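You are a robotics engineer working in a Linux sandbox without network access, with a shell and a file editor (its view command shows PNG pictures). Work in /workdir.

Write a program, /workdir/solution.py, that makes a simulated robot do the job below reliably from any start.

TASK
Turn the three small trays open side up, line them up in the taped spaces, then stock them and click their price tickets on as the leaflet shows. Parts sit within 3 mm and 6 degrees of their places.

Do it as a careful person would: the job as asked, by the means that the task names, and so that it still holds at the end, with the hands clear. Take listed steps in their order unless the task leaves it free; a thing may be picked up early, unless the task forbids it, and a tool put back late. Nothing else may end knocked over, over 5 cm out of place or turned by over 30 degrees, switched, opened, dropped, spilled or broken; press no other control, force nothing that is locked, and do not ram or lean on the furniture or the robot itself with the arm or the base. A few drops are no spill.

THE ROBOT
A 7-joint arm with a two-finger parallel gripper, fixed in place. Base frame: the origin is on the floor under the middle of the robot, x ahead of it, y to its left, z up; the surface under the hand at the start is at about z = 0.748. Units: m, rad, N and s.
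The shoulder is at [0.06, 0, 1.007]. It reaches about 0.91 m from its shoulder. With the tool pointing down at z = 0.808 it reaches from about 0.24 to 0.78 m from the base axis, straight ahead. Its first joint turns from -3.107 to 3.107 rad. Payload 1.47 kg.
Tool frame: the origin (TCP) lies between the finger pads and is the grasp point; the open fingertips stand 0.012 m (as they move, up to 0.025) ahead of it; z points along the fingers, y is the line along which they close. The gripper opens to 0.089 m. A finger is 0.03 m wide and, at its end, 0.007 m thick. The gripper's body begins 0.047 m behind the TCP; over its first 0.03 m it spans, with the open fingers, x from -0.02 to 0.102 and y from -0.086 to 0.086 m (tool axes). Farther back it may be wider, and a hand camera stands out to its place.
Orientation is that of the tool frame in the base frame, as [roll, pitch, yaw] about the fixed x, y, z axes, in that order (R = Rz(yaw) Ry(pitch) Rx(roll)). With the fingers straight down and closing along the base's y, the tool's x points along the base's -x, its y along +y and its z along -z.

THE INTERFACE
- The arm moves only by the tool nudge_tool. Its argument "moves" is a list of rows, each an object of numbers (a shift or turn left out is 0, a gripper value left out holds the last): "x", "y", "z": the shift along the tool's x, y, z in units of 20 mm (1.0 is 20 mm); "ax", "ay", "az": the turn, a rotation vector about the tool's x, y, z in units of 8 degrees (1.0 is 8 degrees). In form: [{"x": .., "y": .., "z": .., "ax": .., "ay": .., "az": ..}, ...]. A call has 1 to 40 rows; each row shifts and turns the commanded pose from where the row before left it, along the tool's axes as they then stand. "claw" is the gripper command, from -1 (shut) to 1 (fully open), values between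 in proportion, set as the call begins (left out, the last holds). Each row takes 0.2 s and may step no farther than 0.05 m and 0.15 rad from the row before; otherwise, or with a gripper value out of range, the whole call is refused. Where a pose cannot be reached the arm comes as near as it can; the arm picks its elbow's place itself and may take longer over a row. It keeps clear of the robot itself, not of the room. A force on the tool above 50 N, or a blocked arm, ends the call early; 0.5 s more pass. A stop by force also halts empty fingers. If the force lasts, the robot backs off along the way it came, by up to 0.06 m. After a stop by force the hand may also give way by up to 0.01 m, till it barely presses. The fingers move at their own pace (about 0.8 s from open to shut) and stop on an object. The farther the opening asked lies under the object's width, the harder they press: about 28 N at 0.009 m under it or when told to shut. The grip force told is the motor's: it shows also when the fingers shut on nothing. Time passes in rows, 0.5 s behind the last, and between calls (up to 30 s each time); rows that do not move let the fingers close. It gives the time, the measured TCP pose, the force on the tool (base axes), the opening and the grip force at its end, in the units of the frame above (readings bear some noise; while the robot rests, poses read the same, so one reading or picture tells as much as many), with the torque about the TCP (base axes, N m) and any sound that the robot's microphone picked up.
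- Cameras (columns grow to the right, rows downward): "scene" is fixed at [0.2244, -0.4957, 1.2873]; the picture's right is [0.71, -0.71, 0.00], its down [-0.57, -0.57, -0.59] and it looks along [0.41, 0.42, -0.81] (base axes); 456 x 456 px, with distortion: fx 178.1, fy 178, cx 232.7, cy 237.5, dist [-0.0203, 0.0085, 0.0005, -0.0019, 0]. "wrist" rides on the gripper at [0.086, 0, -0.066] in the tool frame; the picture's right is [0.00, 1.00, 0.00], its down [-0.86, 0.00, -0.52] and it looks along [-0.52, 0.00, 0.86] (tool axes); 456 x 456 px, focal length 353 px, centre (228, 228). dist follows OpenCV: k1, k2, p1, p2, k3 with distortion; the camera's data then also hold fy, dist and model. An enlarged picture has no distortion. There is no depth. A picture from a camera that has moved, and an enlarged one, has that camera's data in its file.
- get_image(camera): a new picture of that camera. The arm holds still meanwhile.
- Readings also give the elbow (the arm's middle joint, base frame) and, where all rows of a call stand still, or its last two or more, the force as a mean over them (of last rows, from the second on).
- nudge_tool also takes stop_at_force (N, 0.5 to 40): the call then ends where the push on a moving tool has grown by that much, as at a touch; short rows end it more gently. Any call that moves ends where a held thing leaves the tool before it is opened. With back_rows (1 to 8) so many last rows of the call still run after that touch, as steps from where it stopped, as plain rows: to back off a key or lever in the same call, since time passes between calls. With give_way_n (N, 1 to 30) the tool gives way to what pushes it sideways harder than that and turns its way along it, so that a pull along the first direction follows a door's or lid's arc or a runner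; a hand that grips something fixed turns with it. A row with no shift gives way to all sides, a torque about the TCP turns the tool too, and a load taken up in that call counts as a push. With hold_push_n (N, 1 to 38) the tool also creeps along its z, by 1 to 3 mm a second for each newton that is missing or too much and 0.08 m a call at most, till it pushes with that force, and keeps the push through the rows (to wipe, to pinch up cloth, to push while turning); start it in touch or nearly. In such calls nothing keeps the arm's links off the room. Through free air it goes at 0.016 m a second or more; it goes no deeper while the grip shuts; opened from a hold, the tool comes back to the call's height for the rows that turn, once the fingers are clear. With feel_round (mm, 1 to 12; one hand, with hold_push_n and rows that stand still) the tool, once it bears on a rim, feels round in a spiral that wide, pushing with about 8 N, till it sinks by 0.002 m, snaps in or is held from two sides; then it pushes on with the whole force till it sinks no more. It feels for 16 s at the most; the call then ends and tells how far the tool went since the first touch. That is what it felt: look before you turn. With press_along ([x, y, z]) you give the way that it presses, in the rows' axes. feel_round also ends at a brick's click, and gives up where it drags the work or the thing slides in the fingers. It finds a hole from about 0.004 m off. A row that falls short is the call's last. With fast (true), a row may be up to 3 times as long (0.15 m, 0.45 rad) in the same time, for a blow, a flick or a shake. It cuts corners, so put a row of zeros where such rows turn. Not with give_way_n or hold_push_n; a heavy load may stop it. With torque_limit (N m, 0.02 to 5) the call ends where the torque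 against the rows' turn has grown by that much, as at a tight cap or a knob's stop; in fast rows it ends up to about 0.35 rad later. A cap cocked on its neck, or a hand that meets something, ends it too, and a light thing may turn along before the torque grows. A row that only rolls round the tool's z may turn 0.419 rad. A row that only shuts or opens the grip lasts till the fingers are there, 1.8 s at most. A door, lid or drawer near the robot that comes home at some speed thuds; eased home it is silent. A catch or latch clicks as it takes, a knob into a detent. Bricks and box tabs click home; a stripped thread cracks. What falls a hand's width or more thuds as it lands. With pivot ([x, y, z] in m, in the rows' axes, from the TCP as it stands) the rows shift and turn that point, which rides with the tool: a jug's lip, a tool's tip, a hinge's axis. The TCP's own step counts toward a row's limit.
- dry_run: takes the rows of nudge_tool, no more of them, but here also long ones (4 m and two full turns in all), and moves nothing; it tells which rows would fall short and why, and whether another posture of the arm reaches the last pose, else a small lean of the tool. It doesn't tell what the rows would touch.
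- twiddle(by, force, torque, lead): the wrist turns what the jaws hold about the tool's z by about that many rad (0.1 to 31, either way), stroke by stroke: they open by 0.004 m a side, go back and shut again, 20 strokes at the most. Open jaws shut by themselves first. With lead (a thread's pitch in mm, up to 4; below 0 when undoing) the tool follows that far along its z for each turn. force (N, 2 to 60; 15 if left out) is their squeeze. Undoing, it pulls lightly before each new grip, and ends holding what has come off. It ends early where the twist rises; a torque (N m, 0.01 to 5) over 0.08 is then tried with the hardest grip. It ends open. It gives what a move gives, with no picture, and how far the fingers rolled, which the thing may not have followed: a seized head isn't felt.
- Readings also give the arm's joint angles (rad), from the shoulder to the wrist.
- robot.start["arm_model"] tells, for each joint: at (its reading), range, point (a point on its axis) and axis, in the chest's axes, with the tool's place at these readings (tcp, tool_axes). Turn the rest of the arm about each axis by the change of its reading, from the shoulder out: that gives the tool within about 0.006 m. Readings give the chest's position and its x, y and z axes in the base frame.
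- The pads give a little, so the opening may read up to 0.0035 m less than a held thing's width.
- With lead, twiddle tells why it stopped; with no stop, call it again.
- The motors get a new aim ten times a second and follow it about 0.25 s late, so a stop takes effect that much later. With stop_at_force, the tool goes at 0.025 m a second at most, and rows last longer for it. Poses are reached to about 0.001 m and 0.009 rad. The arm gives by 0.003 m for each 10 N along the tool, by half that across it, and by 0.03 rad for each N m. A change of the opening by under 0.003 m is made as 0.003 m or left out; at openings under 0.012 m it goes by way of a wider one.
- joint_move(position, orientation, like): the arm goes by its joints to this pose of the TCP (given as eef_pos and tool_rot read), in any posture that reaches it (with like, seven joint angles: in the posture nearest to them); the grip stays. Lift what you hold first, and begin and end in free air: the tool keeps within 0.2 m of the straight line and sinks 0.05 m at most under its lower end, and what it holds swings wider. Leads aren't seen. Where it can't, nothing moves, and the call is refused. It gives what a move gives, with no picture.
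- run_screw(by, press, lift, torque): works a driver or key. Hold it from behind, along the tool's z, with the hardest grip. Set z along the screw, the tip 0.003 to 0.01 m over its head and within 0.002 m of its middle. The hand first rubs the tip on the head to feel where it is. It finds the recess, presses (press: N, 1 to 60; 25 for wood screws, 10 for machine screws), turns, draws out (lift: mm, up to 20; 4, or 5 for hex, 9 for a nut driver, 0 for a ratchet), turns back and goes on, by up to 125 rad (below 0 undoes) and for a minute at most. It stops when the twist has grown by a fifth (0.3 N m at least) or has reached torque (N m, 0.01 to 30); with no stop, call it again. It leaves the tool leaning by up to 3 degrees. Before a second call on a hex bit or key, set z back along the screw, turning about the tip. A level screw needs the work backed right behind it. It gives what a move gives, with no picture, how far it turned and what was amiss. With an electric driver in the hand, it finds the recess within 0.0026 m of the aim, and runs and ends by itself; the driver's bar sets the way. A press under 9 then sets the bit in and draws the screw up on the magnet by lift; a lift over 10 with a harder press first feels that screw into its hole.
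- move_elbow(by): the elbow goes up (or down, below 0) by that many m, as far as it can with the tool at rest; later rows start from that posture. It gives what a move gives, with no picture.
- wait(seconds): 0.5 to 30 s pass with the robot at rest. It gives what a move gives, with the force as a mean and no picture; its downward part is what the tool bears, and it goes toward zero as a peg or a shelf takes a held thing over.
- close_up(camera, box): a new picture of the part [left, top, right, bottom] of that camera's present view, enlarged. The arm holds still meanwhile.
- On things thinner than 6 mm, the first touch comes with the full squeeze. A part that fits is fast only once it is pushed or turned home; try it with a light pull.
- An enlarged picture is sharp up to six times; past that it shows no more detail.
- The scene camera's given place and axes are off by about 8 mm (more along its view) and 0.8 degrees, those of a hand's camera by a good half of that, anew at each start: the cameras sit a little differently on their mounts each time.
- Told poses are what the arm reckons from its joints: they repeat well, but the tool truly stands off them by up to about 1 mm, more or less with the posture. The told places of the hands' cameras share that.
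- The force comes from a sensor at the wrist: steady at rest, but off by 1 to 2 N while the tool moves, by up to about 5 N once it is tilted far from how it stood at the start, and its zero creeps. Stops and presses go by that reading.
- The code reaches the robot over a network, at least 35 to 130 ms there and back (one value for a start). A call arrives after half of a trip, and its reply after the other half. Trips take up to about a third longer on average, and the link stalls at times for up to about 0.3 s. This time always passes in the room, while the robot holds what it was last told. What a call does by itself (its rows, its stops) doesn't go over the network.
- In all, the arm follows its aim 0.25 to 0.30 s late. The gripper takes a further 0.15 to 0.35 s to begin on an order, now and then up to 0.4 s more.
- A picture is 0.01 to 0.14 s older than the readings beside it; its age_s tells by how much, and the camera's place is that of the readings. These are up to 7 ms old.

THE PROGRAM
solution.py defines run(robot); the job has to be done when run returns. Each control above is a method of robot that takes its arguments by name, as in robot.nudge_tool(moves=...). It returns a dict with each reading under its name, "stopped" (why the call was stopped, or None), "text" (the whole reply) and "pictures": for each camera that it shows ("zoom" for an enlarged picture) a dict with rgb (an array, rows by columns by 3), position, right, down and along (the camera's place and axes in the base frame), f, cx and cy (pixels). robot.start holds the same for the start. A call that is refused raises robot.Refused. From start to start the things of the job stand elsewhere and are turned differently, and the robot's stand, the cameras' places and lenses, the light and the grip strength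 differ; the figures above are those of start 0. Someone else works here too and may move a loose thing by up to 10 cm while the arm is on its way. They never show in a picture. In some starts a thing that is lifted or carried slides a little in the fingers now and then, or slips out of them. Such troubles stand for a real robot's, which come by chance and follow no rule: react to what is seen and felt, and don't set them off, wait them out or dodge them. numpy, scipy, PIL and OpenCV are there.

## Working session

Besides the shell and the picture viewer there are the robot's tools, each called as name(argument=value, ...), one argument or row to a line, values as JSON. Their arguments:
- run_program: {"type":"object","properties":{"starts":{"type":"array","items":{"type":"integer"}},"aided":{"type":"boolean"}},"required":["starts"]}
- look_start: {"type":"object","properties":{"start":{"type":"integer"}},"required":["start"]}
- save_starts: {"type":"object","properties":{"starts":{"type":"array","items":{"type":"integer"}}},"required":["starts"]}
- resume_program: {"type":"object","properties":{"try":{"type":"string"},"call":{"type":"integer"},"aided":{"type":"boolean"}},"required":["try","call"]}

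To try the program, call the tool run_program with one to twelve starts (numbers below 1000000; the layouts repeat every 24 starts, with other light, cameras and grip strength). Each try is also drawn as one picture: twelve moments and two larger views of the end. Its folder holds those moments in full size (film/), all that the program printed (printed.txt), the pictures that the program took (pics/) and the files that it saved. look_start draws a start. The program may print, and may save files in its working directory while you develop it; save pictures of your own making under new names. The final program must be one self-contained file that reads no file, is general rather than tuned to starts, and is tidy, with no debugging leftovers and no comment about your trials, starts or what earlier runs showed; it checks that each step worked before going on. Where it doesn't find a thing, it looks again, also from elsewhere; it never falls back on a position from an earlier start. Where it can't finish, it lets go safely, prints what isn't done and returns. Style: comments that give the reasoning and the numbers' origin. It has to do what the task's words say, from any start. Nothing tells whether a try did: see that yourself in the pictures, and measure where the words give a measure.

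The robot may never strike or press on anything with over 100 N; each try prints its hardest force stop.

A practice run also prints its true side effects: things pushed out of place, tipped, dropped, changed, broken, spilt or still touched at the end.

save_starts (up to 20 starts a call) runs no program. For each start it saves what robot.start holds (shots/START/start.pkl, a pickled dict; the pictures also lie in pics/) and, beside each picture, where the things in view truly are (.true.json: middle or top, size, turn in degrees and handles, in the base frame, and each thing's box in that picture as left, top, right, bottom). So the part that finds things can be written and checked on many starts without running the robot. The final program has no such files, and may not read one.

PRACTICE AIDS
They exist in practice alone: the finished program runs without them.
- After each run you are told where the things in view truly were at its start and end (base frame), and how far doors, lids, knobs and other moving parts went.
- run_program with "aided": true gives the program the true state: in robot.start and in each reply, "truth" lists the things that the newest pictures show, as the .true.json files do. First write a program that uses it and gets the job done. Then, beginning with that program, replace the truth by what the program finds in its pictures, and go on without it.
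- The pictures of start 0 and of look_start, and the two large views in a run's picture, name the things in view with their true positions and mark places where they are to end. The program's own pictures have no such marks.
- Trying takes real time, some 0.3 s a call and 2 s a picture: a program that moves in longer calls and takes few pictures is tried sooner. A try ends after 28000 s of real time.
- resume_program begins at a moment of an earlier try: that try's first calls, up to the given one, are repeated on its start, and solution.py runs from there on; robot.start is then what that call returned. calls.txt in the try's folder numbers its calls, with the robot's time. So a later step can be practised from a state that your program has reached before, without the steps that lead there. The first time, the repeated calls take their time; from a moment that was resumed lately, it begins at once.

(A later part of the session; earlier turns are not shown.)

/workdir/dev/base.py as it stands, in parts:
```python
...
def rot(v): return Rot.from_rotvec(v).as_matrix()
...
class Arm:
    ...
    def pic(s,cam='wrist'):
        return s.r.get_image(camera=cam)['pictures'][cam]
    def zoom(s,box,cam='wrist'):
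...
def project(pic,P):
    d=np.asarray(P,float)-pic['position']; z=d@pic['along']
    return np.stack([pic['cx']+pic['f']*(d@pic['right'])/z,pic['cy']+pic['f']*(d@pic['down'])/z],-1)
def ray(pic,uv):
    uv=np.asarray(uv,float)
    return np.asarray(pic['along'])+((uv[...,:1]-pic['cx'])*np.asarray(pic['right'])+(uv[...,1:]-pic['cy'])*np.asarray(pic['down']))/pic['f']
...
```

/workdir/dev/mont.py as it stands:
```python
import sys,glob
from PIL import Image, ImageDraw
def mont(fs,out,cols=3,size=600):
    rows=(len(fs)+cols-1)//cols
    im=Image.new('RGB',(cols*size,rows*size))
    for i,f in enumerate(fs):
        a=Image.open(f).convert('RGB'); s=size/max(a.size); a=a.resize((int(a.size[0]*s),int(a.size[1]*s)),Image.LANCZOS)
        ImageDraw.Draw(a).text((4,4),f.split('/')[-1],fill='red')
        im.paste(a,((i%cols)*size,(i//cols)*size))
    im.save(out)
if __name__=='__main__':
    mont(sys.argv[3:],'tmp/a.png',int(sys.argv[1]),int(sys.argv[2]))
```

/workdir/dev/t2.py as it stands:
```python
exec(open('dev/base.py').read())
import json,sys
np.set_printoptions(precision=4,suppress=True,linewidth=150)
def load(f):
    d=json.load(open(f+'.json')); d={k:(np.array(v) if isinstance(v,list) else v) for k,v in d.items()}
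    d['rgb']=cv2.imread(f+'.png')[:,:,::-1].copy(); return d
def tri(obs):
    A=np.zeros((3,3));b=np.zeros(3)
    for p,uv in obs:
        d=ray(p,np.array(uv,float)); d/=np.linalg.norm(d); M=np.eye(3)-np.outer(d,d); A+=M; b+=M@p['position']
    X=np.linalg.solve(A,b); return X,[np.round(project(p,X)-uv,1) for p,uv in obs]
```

View /workdir/tmp/a.png

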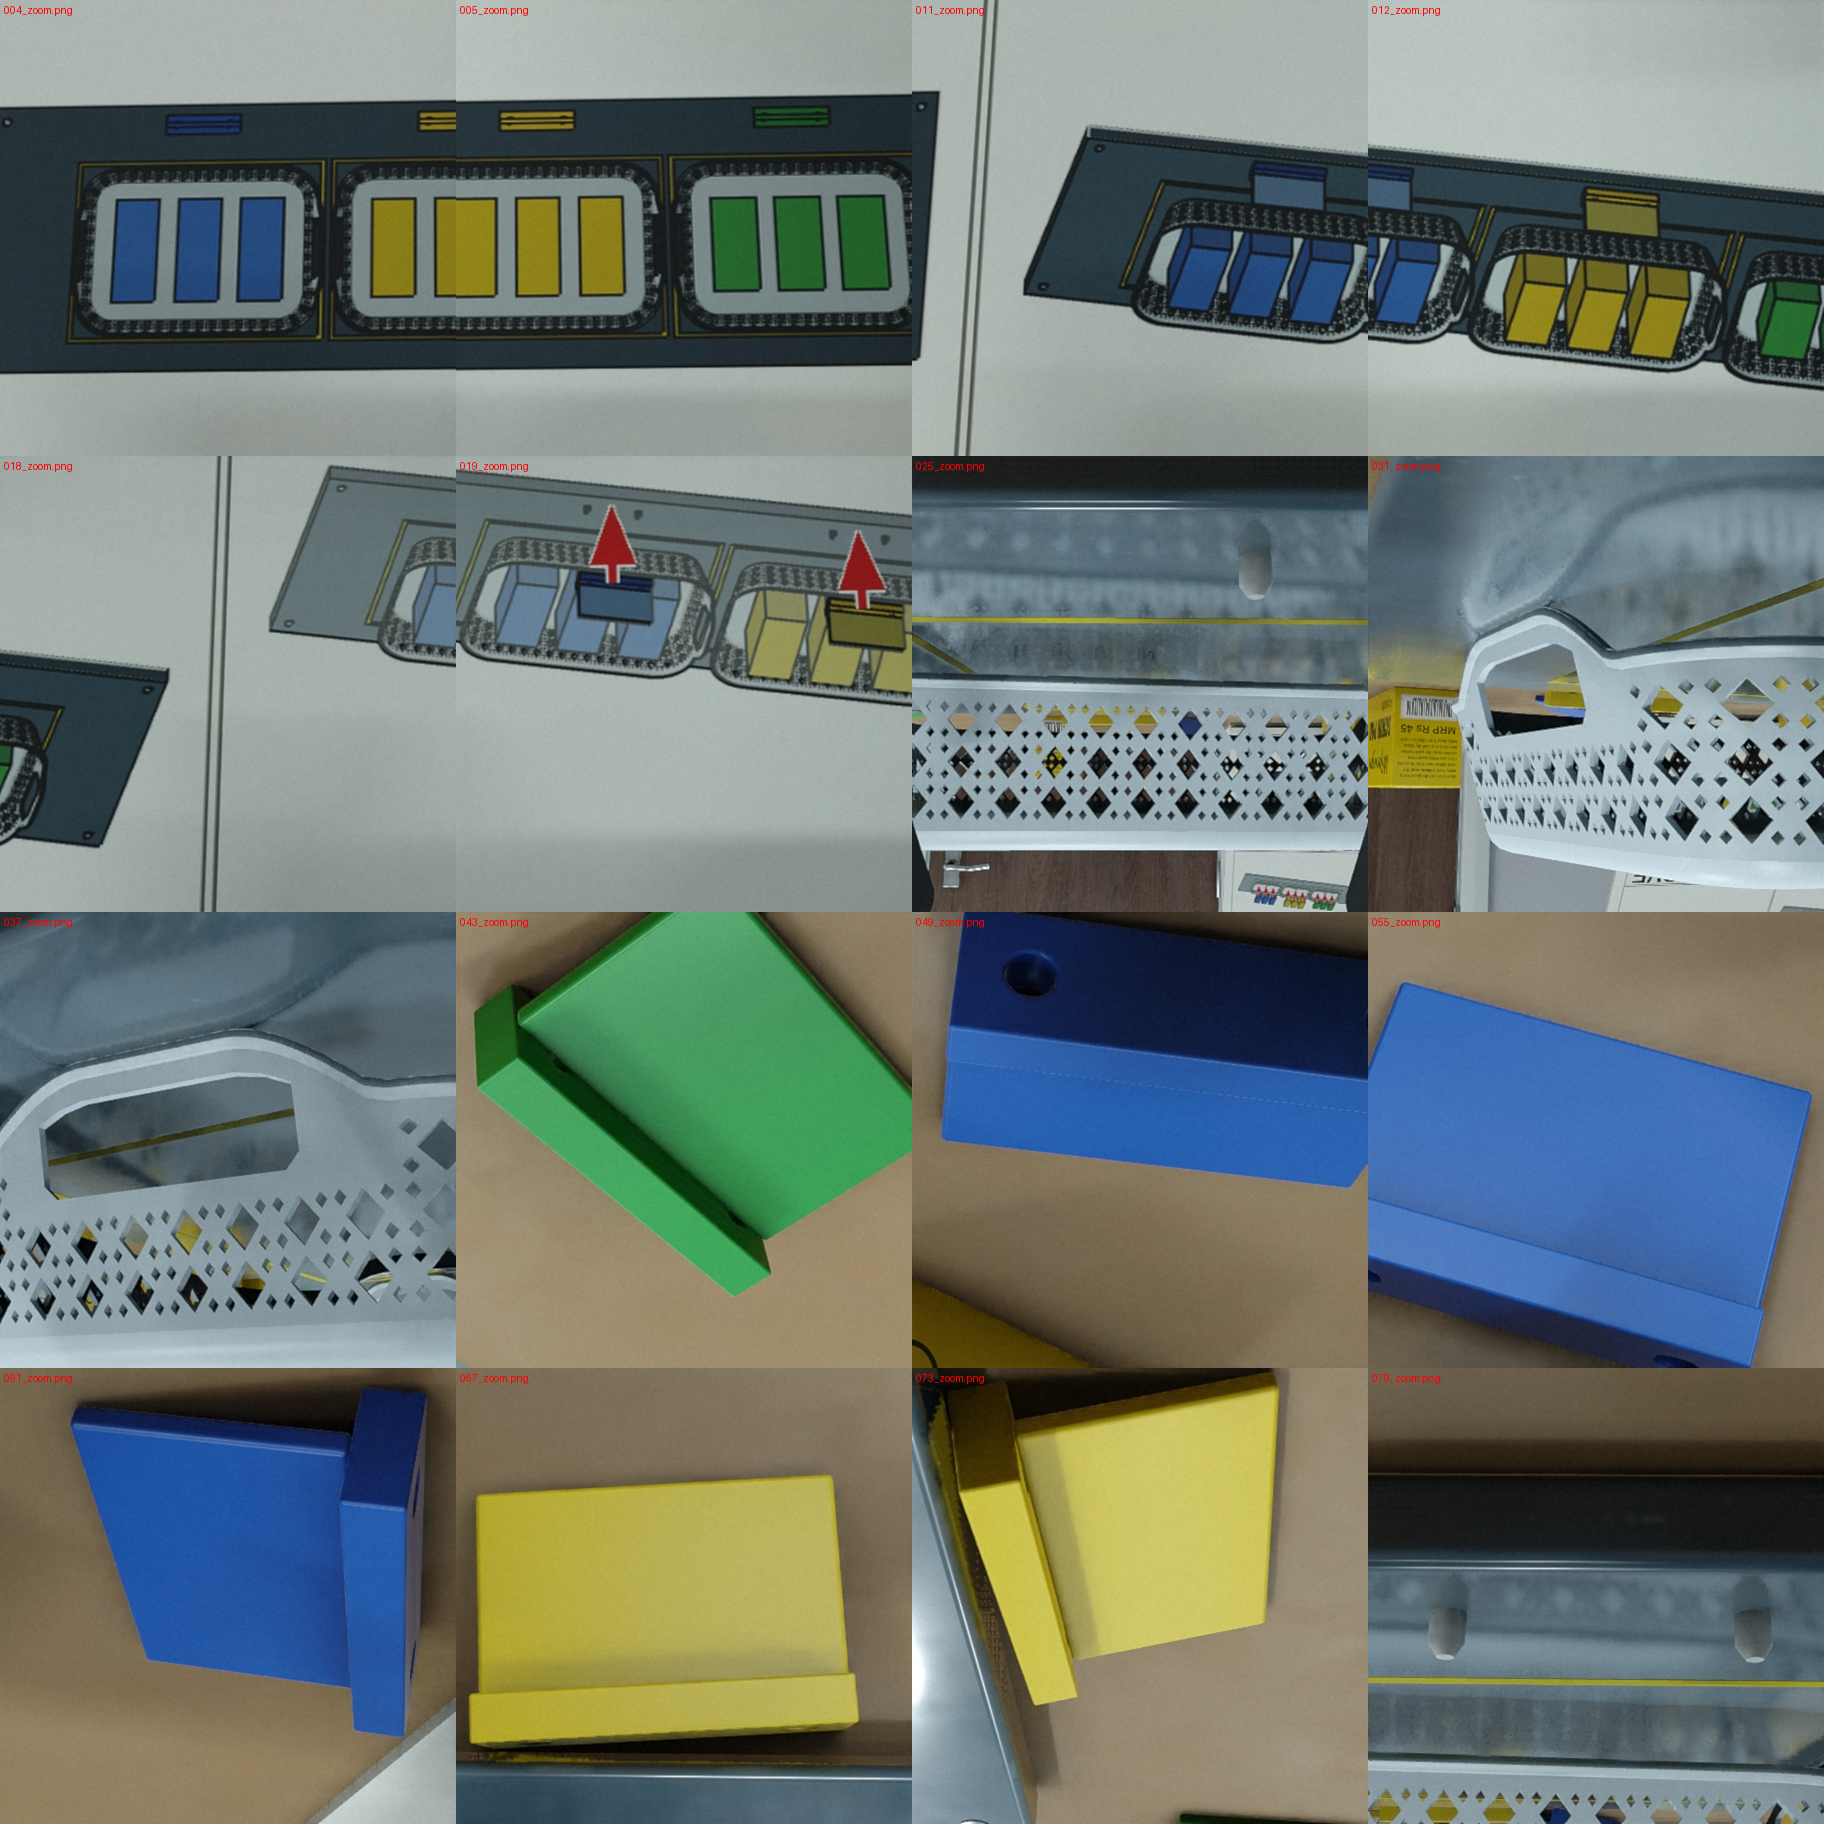

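```bash
cd /workdir; ls runs/007_start0/pics/*wrist.png; python3 dev/mont.py 3 608 $(ls runs/007_start0/pics/*wrist.png | sed -n '5,13p')
```

```text
runs/007_start0/pics/000_wrist.png
runs/007_start0/pics/003_wrist.png
runs/007_start0/pics/010_wrist.png
runs/007_start0/pics/017_wrist.png
runs/007_start0/pics/024_wrist.png
runs/007_start0/pics/030_wrist.png
runs/007_start0/pics/036_wrist.png
runs/007_start0/pics/042_wrist.png
runs/007_start0/pics/048_wrist.png
runs/007_start0/pics/054_wrist.png
runs/007_start0/pics/060_wrist.png
runs/007_start0/pics/066_wrist.png
runs/007_start0/pics/072_wrist.png
runs/007_start0/pics/078_wrist.png
```

View /workdir/tmp/a.png

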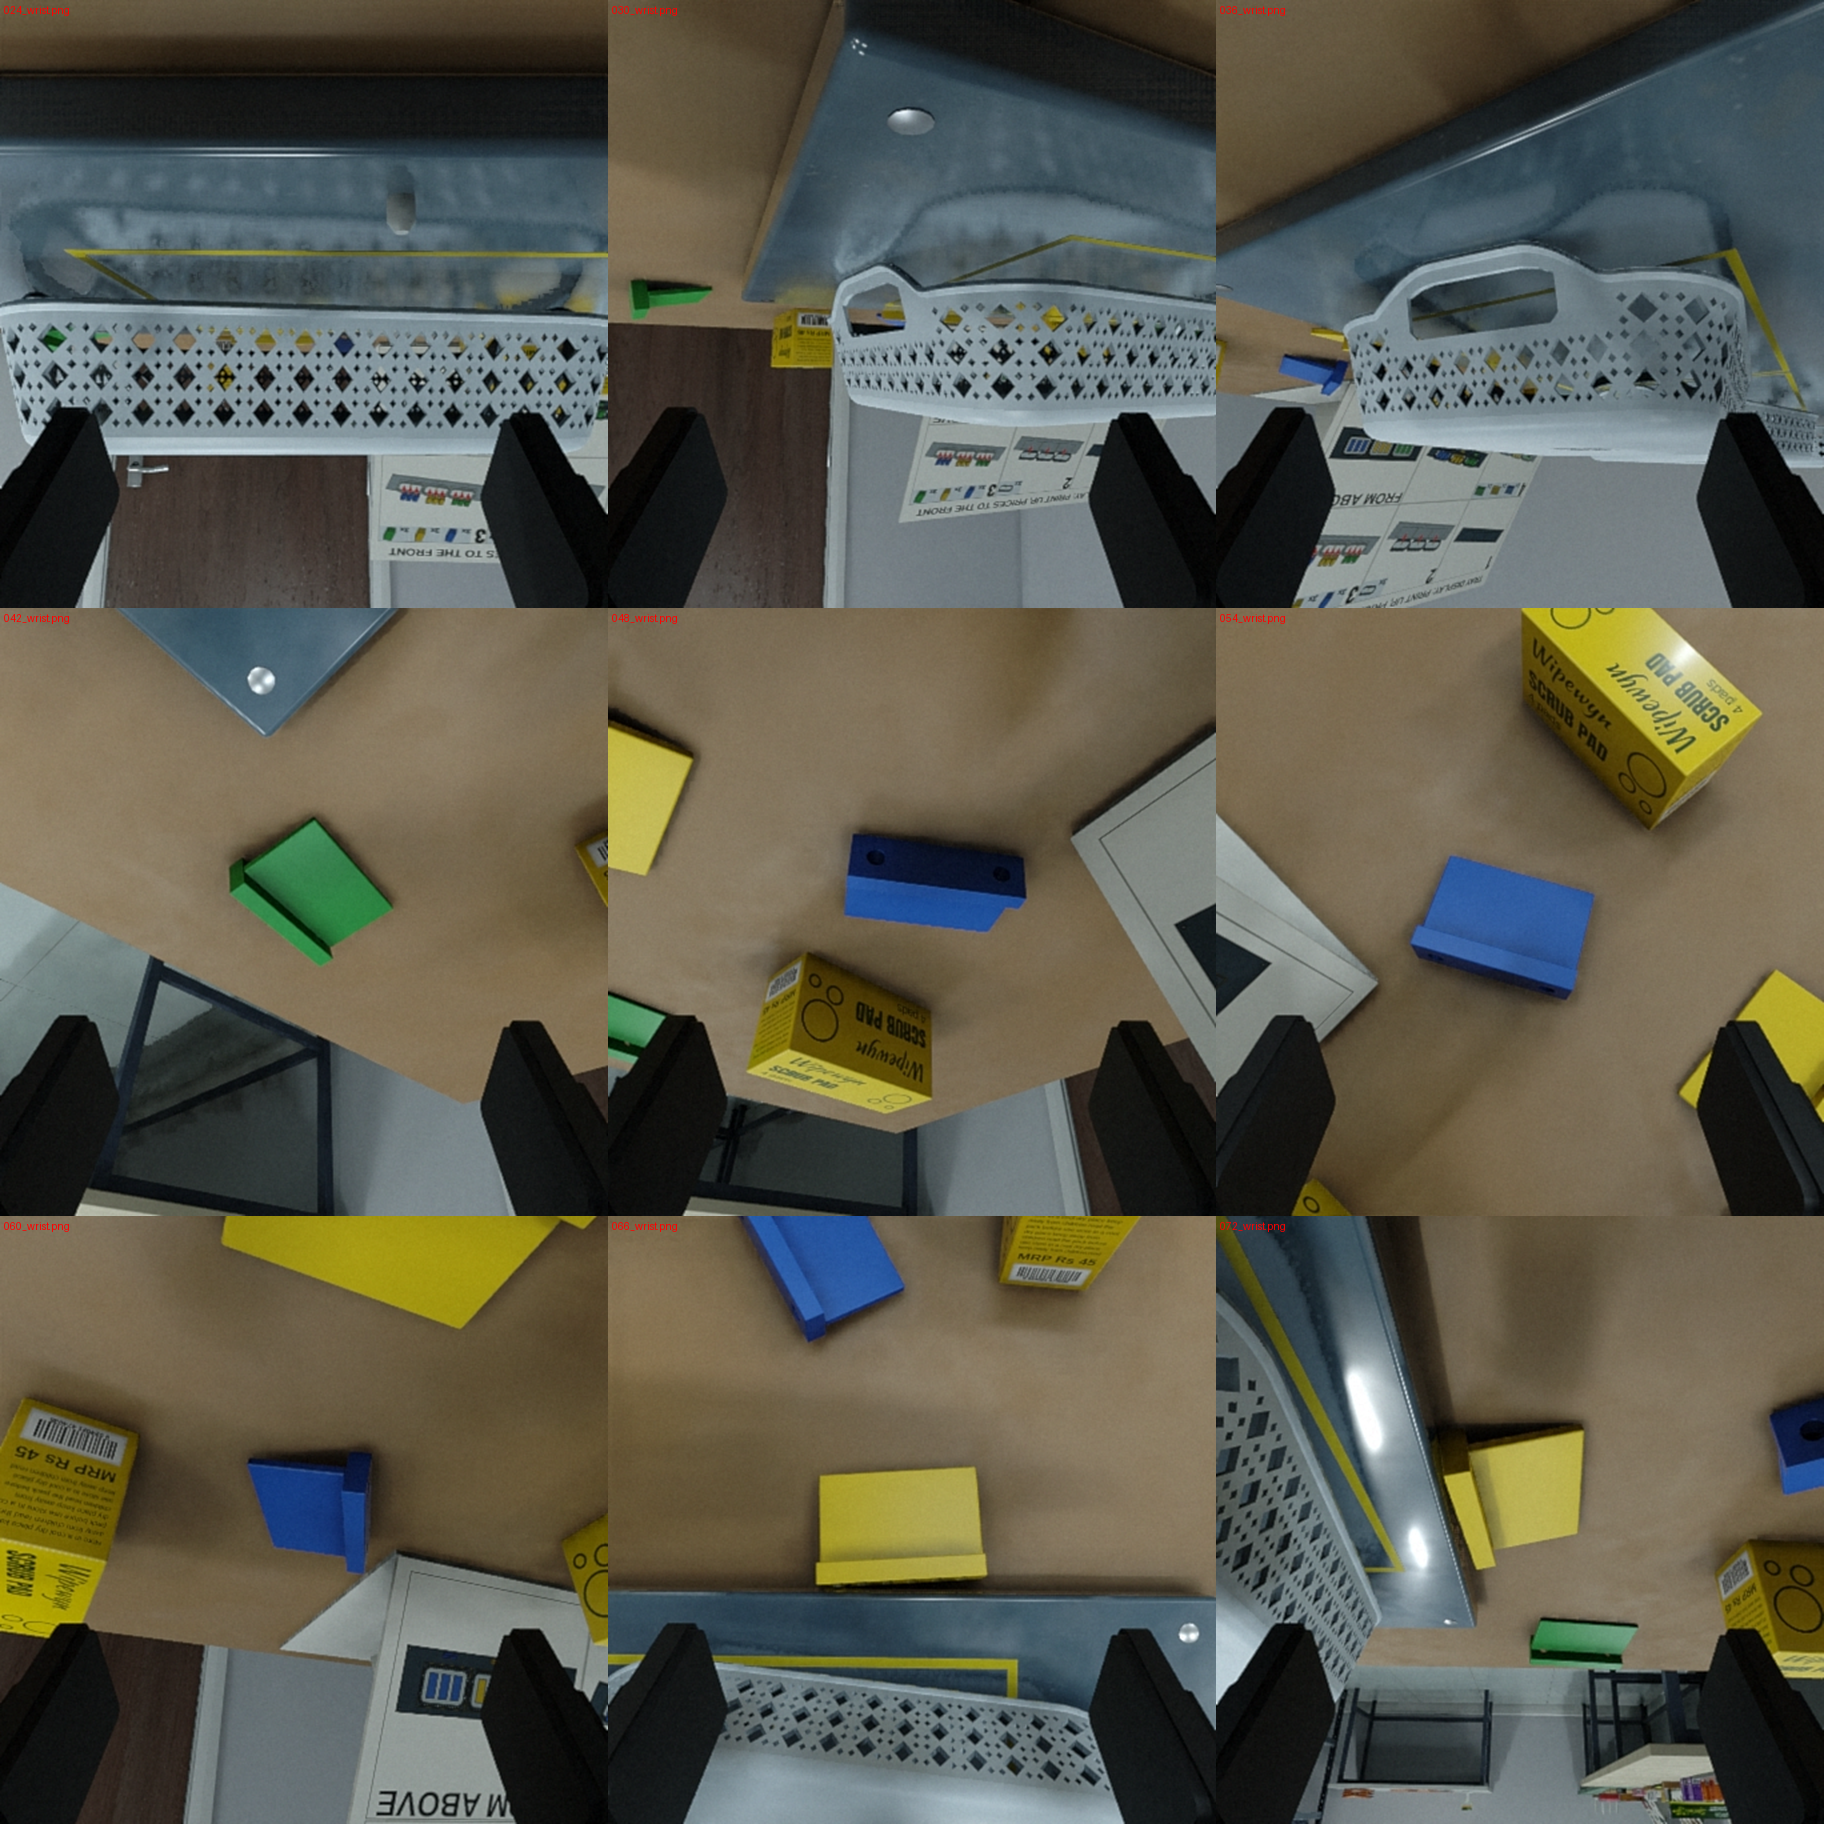

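```bash
cd /workdir; python3 - <<'EOF'
exec(open('dev/t2.py').read())
r='runs/007_start0/pics/'
A=load(r+'067_zoom');B=load(r+'073_zoom')
oa=np.array([456,1368]);ob=np.array([912,1368])
X=[]
for u,v in [((478,1496),(1277,1387)),((832,1475),(1265,1622)),((470,1695),(1018,1487)),((472,1743),(960,1495)),((855,1673),(1077,1696)),((858,1721),(1035,1705))]:
    x,e=tri([(A,u-oa),(B,v-ob)]); print(x,e); X.append(x)
n=lambda i,j: round(np.linalg.norm(X[i]-X[j])*1000,1)
print('card w',n(0,1),'foot',n(2,4),n(3,5),'thick',n(2,3),n(4,5), n(0,3),n(1,5))
# studs
A=load(r+'079_zoom'); B=load('runs/006_start0/pics/014_zoom')
for u,v in [((1444,1657),(1577,366)),((1755,1660),(1572,145))]:
    print(tri([(A,np.array(u)-[1368,1368]),(B,np.array(v)-[1368,0])]))
for u,v in [((1444,1657),(1572,145)),((1755,1660),(1577,366))]:
    print(tri([(A,np.array(u)-[1368,1368]),(B,np.array(v)-[1368,0])]))
# plate screw
s=456/608
A=load(r+'042_wrist');B=load(r+'066_wrist');C=load(r+'030_wrist');E=load('runs/005_start0/pics/020_wrist')
print(tri([(A,np.array([261,680-608])*s),(B,np.array([1188-608,1633-1216])*s),(E,np.array([1664-1368,1140-912]))]))
print(tri([(C,np.array([911-608,121])*s),(E,np.array([1664-1368,1324-912]))]))
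# handle slot
A=load(r+'031_zoom');B=load(r+'037_zoom')
for u,v in [((1583,647),(292,1083)),((1586,700),(299,1148)),((1580,721),(286,1168)),((1494,736),(60,1198)),((1484,669),(40,1130)),((1545,607),(240,1030)),((1614,648),(368,1079))]:
    print(tri([(A,np.array(u)-[1368,456]),(B,np.array(v)-[0,912])]))
EOF
```

```text
[ 0.5645 -0.3739  0.743 ] [array([-0.3, -3.3]), array([-4.3, -0.1])]
[ 0.5693 -0.4434  0.7434] [array([-0.4, -6.4]), array([-6.1, -0.3])]
[ 0.5267 -0.3758  0.7605] [array([ 0.1, -1.6]), array([-1.9,  0.1])]
[ 0.5183 -0.3764  0.7615] [array([ 0.2, -2.1]), array([-2.6,  0.2])]
[ 0.5313 -0.4455  0.7594] [array([ 0.1, -5.4]), array([-4.9,  0.3])]
[ 0.5229 -0.4457  0.7613] [array([ 0.2, -6. ]), array([-5.4,  0.4])]
card w 69.7 foot 69.8 69.5 thick 8.5 8.6 49.9 49.8
(array([ 0.2674, -0.3558,  0.7794]), [array([72.2, 83.3]), array([ 37.9, -99.7])])
(array([ 0.2752, -0.3351,  0.7526]), [array([-105.9,  -66.1]), array([ -1.5, 112.1])])
(array([ 0.274 , -0.3685,  0.7645]), [array([1.5, 1.2]), array([ 0.8, -1.9])])
(array([ 0.274 , -0.3184,  0.7646]), [array([-0.9, -0.9]), array([-0.,  1.])])
(array([ 0.4985, -0.5326,  0.7561]), [array([-4.1,  2.3]), array([ 1.7, -3.6]), array([-2.2,  1.1])])
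(array([ 0.2685, -0.5333,  0.7571]), [array([-9.1, -0.3]), array([-1.5,  0.6])])
(array([ 0.3622, -0.4933,  0.7662]), [array([0.6, 1.1]), array([-0.4, -1.4])])
(array([ 0.3617, -0.4926,  0.7786]), [array([1.4, 3.6]), array([-1.1, -4.4])])
(array([ 0.3642, -0.4931,  0.7826]), [array([0.8, 1.8]), array([-0.6, -2.3])])
(array([ 0.416 , -0.4978,  0.782 ]), [array([0.2, 0.4]), array([-0.2, -0.6])])
(array([ 0.4238, -0.4982,  0.7635]), [array([2.4, 5.5]), array([-1.7, -7.6])])
(array([ 0.3698, -0.4998,  0.7558]), [array([0.2, 0.3]), array([-0.1, -0.4])])
(array([ 0.347 , -0.4928,  0.7689]), [array([0.4, 0.6]), array([-0.2, -0.8])])
```

```bash
cd /workdir; cat > dev/rect.py <<'EOF'
exec(open('dev/t2.py').read())
def projd(p,P):
    d=P-p['position']; z=d@p['along']; x=d@p['right']/z; y=d@p['down']/z
    if 'dist' in p:
        k1,k2,p1,p2,k3=p['dist']; r=x*x+y*y; f=1+k1*r+k2*r*r
        x,y=x*f+2*p1*x*y+p2*(r+2*x*x), y*f+p1*(r+2*y*y)+2*p2*x*y
    return p['cx']+p['f']*x, p['cy']+p.get('fy',p['f'])*y
def rect(p,z,res=0.003,x0=0.1,x1=0.95,y0=-0.85,y1=0.85):
    X,Y=np.meshgrid(np.arange(x1,x0,-res),np.arange(y1,y0,-res),indexing='ij')
    u,v=projd(p,np.stack([X,Y,X*0+z],-1))
    im=cv2.remap(p['rgb'],u.astype('f4'),v.astype('f4'),cv2.INTER_LINEAR)
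    for x in np.arange(0.2,0.95,0.1): 
        for y in np.arange(-0.8,0.81,0.1):
            cv2.circle(im,(int((y1-y)/res),int((x1-x)/res)),1 if abs(y)>0.01 else 2,(255,0,0),-1)
    return im
if __name__=='__main__':
    ims=[]
    for s in range(20):
        im=rect(pickle.load(open(f'shots/{s}/start.pkl','rb'))['pictures']['scene'],0.754)
        cv2.putText(im,str(s),(5,20),0,0.7,(255,255,0),2); ims.append(im)
    ims.append(ims[0]*0)
    cv2.imwrite('tmp/a.png',np.vstack([np.hstack(ims[i*3:i*3+3]) for i in range(7)])[:,:,::-1])
EOF
python3 dev/rect.py
```

```text
(no output)
```

View /workdir/tmp/a.png

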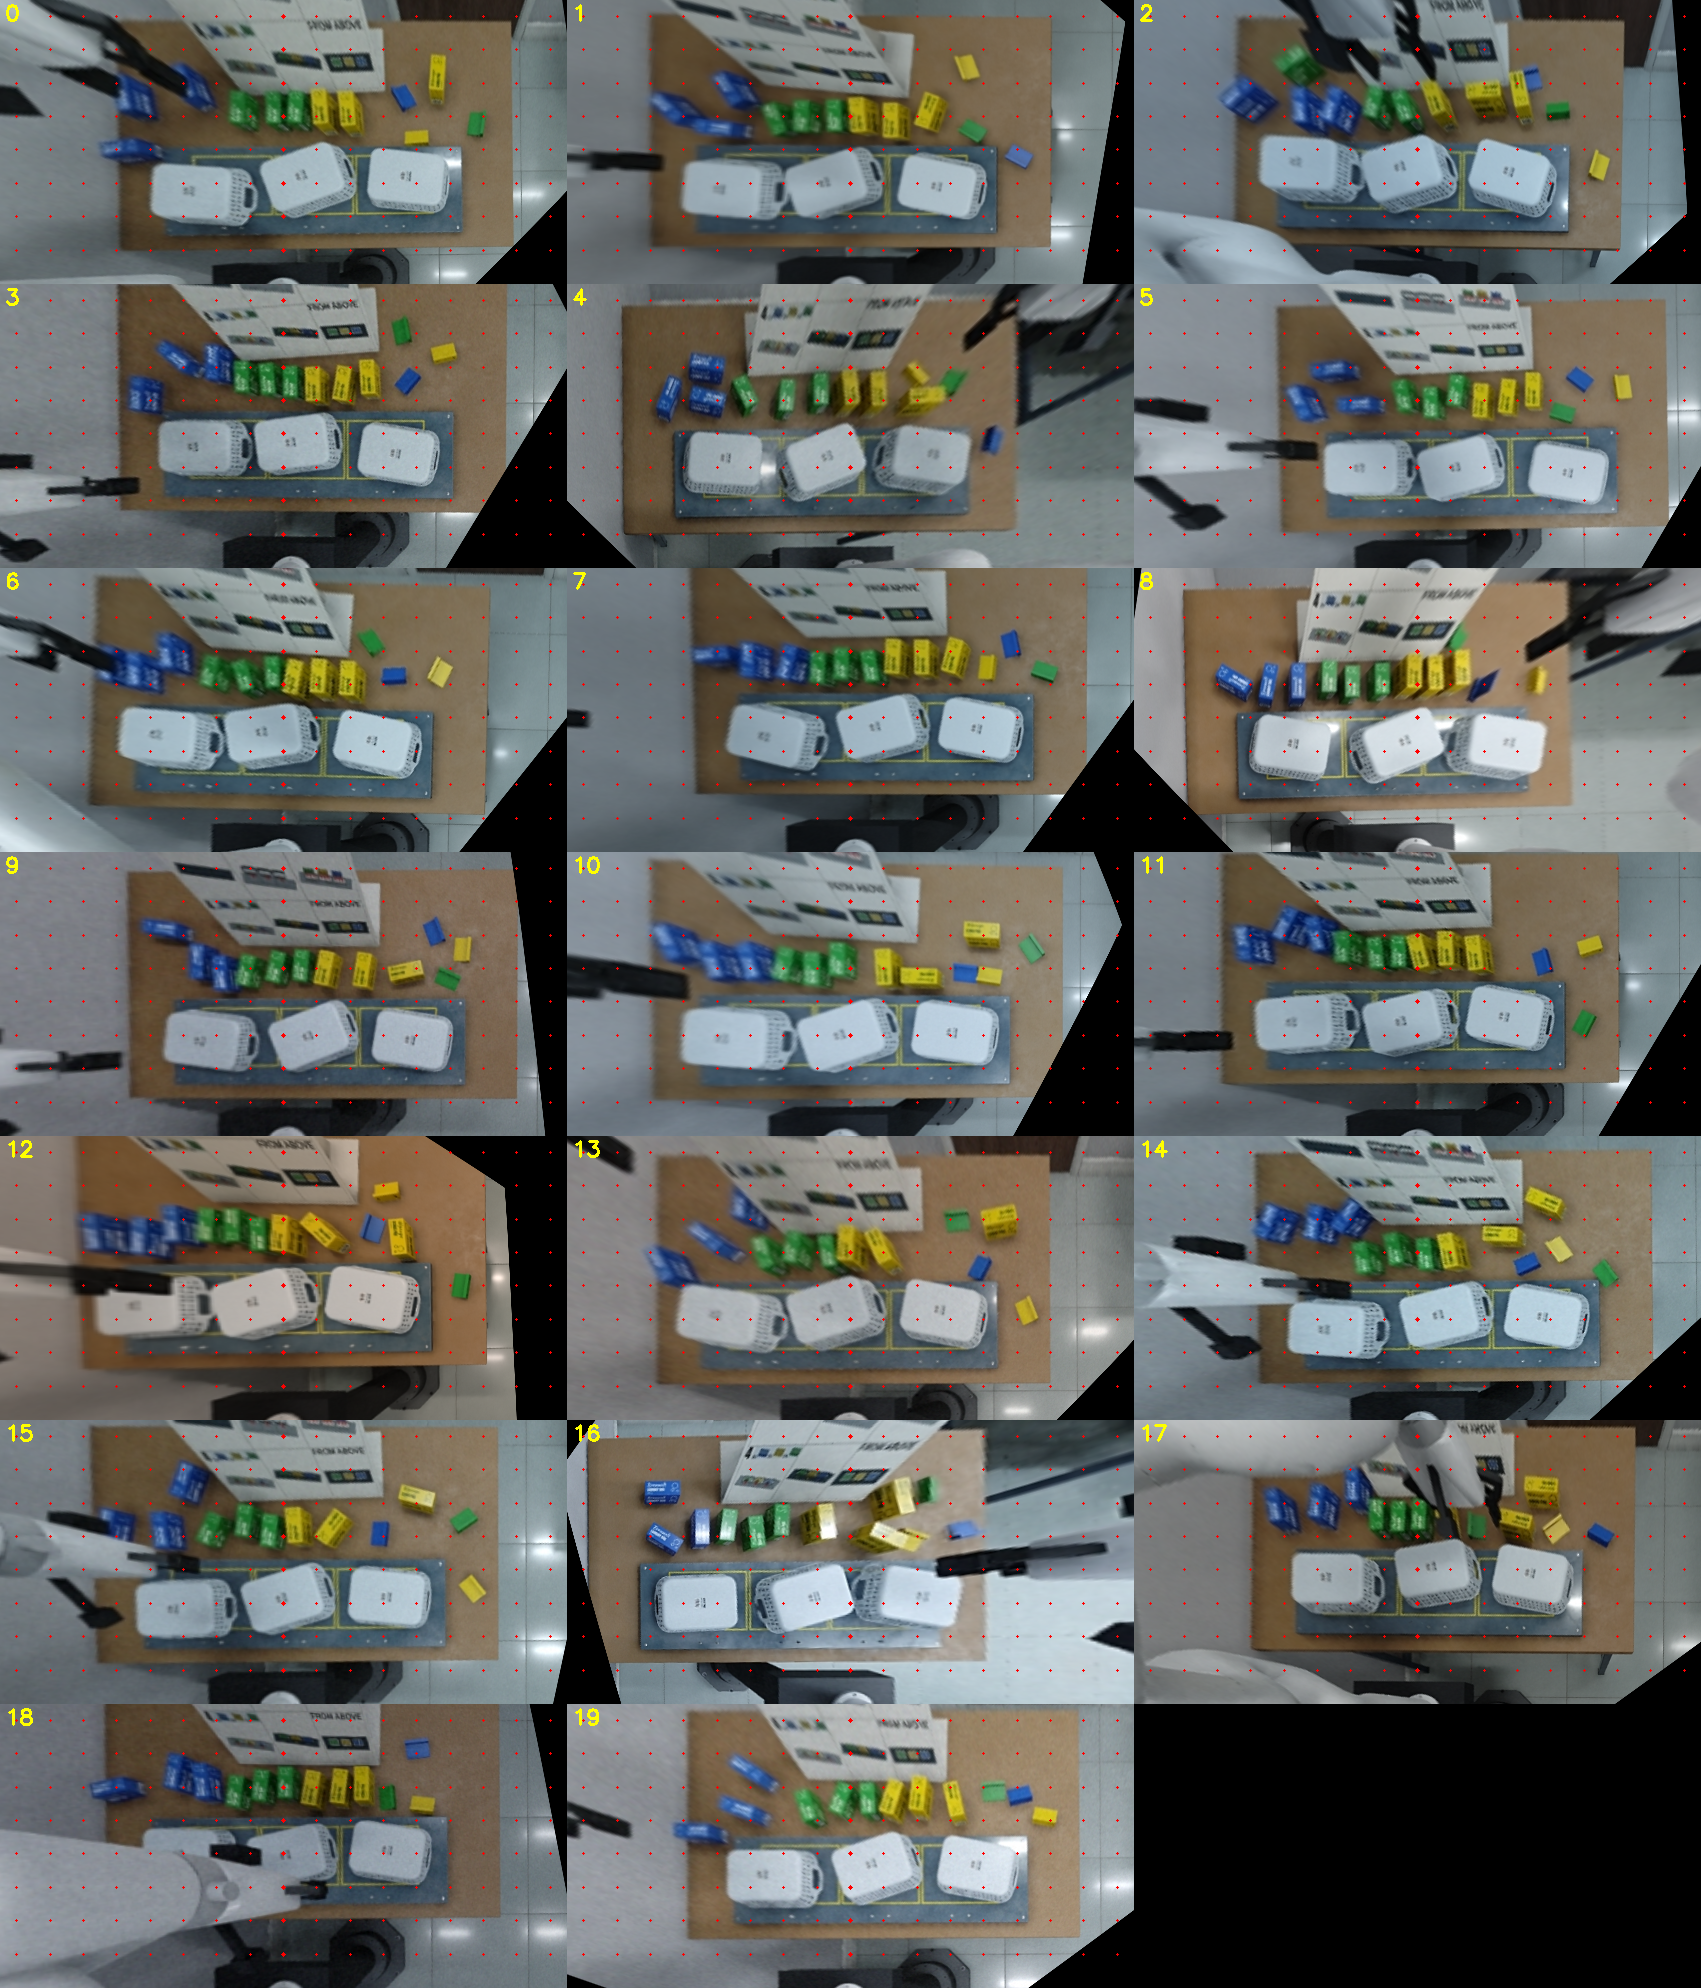

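```bash
cd /workdir; cat > dev/ba.py <<'EOF'
exec(open('dev/t2.py').read())
import glob
from scipy.optimize import least_squares
def fix(p,x):
    q=dict(p); C=np.c_[p['right'],p['down'],p['along']]
    q['position']=p['position']+C@x[:3]; C=C@rot(x[3:6]); q['right'],q['down'],q['along']=C.T
    if len(x)>6: q['f']=p['f']*(1+x[6])
    return q
def calib(pics,n=6):
    sift=cv2.SIFT_create(contrastThreshold=0.02); F=[]
    for p in pics:
        g=cv2.resize(cv2.cvtColor(p['rgb'],cv2.COLOR_RGB2GRAY),None,fx=2,fy=2,interpolation=cv2.INTER_CUBIC)
        k,d=sift.detectAndCompute(g,None); F.append(((np.array([a.pt for a in k])-0.25+0.5)/2,d))
    M=[]
    def resid(a,b,ua,ub):
        da=ray(a,ua);db=ray(b,ub); da/=np.linalg.norm(da,axis=1)[:,None];db/=np.linalg.norm(db,axis=1)[:,None]
        nn=np.cross(da,db); w=b['position']-a['position']; s=np.linalg.norm(nn,axis=1)
        ta=np.einsum('ij,ij->i',np.cross(w,db),nn)/s**2; X=a['position']+da*ta[:,None]
        return (nn@w)/s,X
    for i in range(len(pics)):
        for j in range(i):
            if np.linalg.norm(pics[i]['position']-pics[j]['position'])<0.04: continue
            m=[a for a,b in cv2.BFMatcher().knnMatch(F[i][1],F[j][1],2) if a.distance<0.7*b.distance]
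            if len(m)<8: continue
            ua=F[i][0][[a.queryIdx for a in m]];ub=F[j][0][[a.trainIdx for a in m]]
            e,X=resid(pics[i],pics[j],ua,ub); ok=(abs(e)<0.012)&(X[:,2]>0.72)&(X[:,2]<1.0)&(X[:,0]>0.2)
            if ok.sum()>8: M.append((i,j,ua[ok][:60],ub[ok][:60]))
    def f(x):
        P=[fix(p,x) for p in pics]
        return np.concatenate([resid(P[i],P[j],a,b)[0] for i,j,a,b in M])*1000
    s=least_squares(f,np.zeros(n),loss='cauchy',f_scale=0.7,x_scale=0.01)
    print(len(M),len(s.fun),s.x*1000,np.median(abs(f(np.zeros(n)))),np.median(abs(s.fun)),np.sqrt(np.diag(np.linalg.inv(s.jac.T@s.jac)))*1000*0.5)
    return s.x
if __name__=='__main__':
    pics=[load(f[:-4]) for f in sorted(glob.glob('runs/00[4-7]_start0/pics/*wrist.png')) if '000_' not in f or '004' in f]
    calib(pics,7); x=calib(pics); np.save('tmp/cal0.npy',x)
EOF
python3 dev/ba.py
```

```text
99 3747 [  2.2612  -1.7432   1.9097  -4.6752 -14.926   -6.6376  -0.0649] 2.2894453592653585 0.39987816486327377 [0.0702 0.0664 0.2147 0.145  0.1636 0.0747 0.5838]
99 3747 [  2.2639  -1.7457   1.8864  -4.6807 -14.9319  -6.6381] 2.2894453592653585 0.4003541314413524 [0.0659 0.0632 0.0472 0.138  0.1549 0.0746]
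```

```bash
cd /workdir; cat > dev/m1.py <<'EOF'
exec(open('dev/ba.py').read().split("if __name__")[0])
x=np.load('tmp/cal0.npy')
L=lambda f: fix(load(f),x)
r='runs/007_start0/pics/'; r5='runs/005_start0/pics/'; r4='runs/004_start0/pics/'
s=456/608
A=L(r+'042_wrist');B=L(r+'066_wrist');C=L(r+'030_wrist');E=L(r5+'020_wrist')
print('screw',tri([(A,np.array([261,680-608])*s),(B,np.array([1188-608,1633-1216])*s),(E,np.array([1664-1368,1140-912]))]))
print('screw',tri([(C,np.array([911-608,121])*s),(E,np.array([1664-1368,1324-912]))]))
print('tape',tri([(C,np.array([1071-608,237])*s),(L(r+'036_wrist'),np.array([1734-1216,251])*s),(L(r+'024_wrist'),np.array([68,251])*s)]))
A=L(r+'067_zoom');B=L(r+'073_zoom')
oa=np.array([456,1368]);ob=np.array([912,1368])
for u,v in [((478,1496),(1277,1387)),((832,1475),(1265,1622)),((470,1695),(1018,1487)),((472,1743),(960,1495)),((855,1673),(1077,1696)),((858,1721),(1035,1705))]:
    print('ticket',tri([(A,u-oa),(B,v-ob)]))
A=L(r+'079_zoom'); B=L('runs/006_start0/pics/014_zoom')
for u,v in [((1444,1657),(1572,145)),((1755,1660),(1577,366))]:
    print('stud',tri([(A,np.array(u)-[1368,1368]),(B,np.array(v)-[1368,0])]))
A=L(r+'031_zoom');B=L(r+'037_zoom')
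for u,v in [((1583,647),(292,1083)),((1586,700),(299,1148)),((1580,721),(286,1168)),((1494,736),(60,1198)),((1484,669),(40,1130)),((1545,607),(240,1030)),((1614,648),(368,1079))]:
    print('slot',tri([(A,np.array(u)-[1368,456]),(B,np.array(v)-[0,912])]))
def ortho(p,z,x0,x1,y0,y1,res):
    X,Y=np.meshgrid(np.arange(x1,x0,-res),np.arange(y1,y0,-res),indexing='ij')
    uv=project(p,np.stack([X,Y,X*0+z],-1))-0.5
    return cv2.remap(p['rgb'],uv[...,0].astype('f4'),uv[...,1].astype('f4'),cv2.INTER_CUBIC)
ims=[ortho(L(f),0.754,0.22,0.54,-0.58,0.36,0.0005) for f in (r4+'009_wrist',r4+'007_wrist',r5+'018_wrist')]
cv2.imwrite('tmp/a.png',np.vstack(ims)[:,:,::-1])
EOF
python3 dev/m1.py
```

```text
screw (array([ 0.4993, -0.5305,  0.7551]), [array([ 1.1, -0.9]), array([ 1.3, -1.1]), array([-0.1,  0.6])])
screw (array([ 0.2693, -0.5311,  0.7556]), [array([-5.6, -0.2]), array([-0.9,  0.4])])
tape (array([ 0.3123, -0.4581,  0.7553]), [array([-0. ,  0.1]), array([-0.1,  0.4]), array([-0.3, -0.6])])
ticket (array([ 0.5644, -0.3732,  0.7428]), [array([-0. , -0.6]), array([-0.8, -0. ])])
ticket (array([ 0.569 , -0.4422,  0.743 ]), [array([-0.1, -1.3]), array([-1.2, -0.1])])
ticket (array([ 0.5271, -0.3754,  0.7599]), [array([ 0., -0.]), array([ 0., -0.])])
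ticket (array([ 0.5187, -0.376 ,  0.7609]), [array([ 0.1, -0.7]), array([-0.8,  0.1])])
ticket (array([ 0.5315, -0.4447,  0.7588]), [array([ 0. , -0.5]), array([-0.4,  0. ])])
ticket (array([ 0.5232, -0.445 ,  0.7607]), [array([ 0.1, -1. ]), array([-0.9,  0.1])])
stud (array([ 0.2744, -0.3682,  0.7631]), [array([0.3, 0.3]), array([ 0.2, -0.5])])
stud (array([ 0.2745, -0.3182,  0.7629]), [array([-0.7, -0.6]), array([-0. ,  0.7])])
slot (array([ 0.3622, -0.4938,  0.7653]), [array([0.5, 1. ]), array([-0.3, -1.2])])
slot (array([ 0.3615, -0.493 ,  0.7776]), [array([1.3, 3.3]), array([-1. , -4.1])])
slot (array([ 0.3639, -0.4936,  0.7816]), [array([0.6, 1.5]), array([-0.5, -1.9])])
slot (array([ 0.4148, -0.4989,  0.7816]), [array([0.3, 0.6]), array([-0.2, -0.8])])
slot (array([ 0.4226, -0.4995,  0.7634]), [array([2.5, 5.9]), array([-1.7, -8. ])])
slot (array([ 0.3697, -0.5003,  0.7552]), [array([0.2, 0.3]), array([-0.1, -0.4])])
slot (array([ 0.3472, -0.4931,  0.7679]), [array([0.2, 0.2]), array([-0.1, -0.3])])
```

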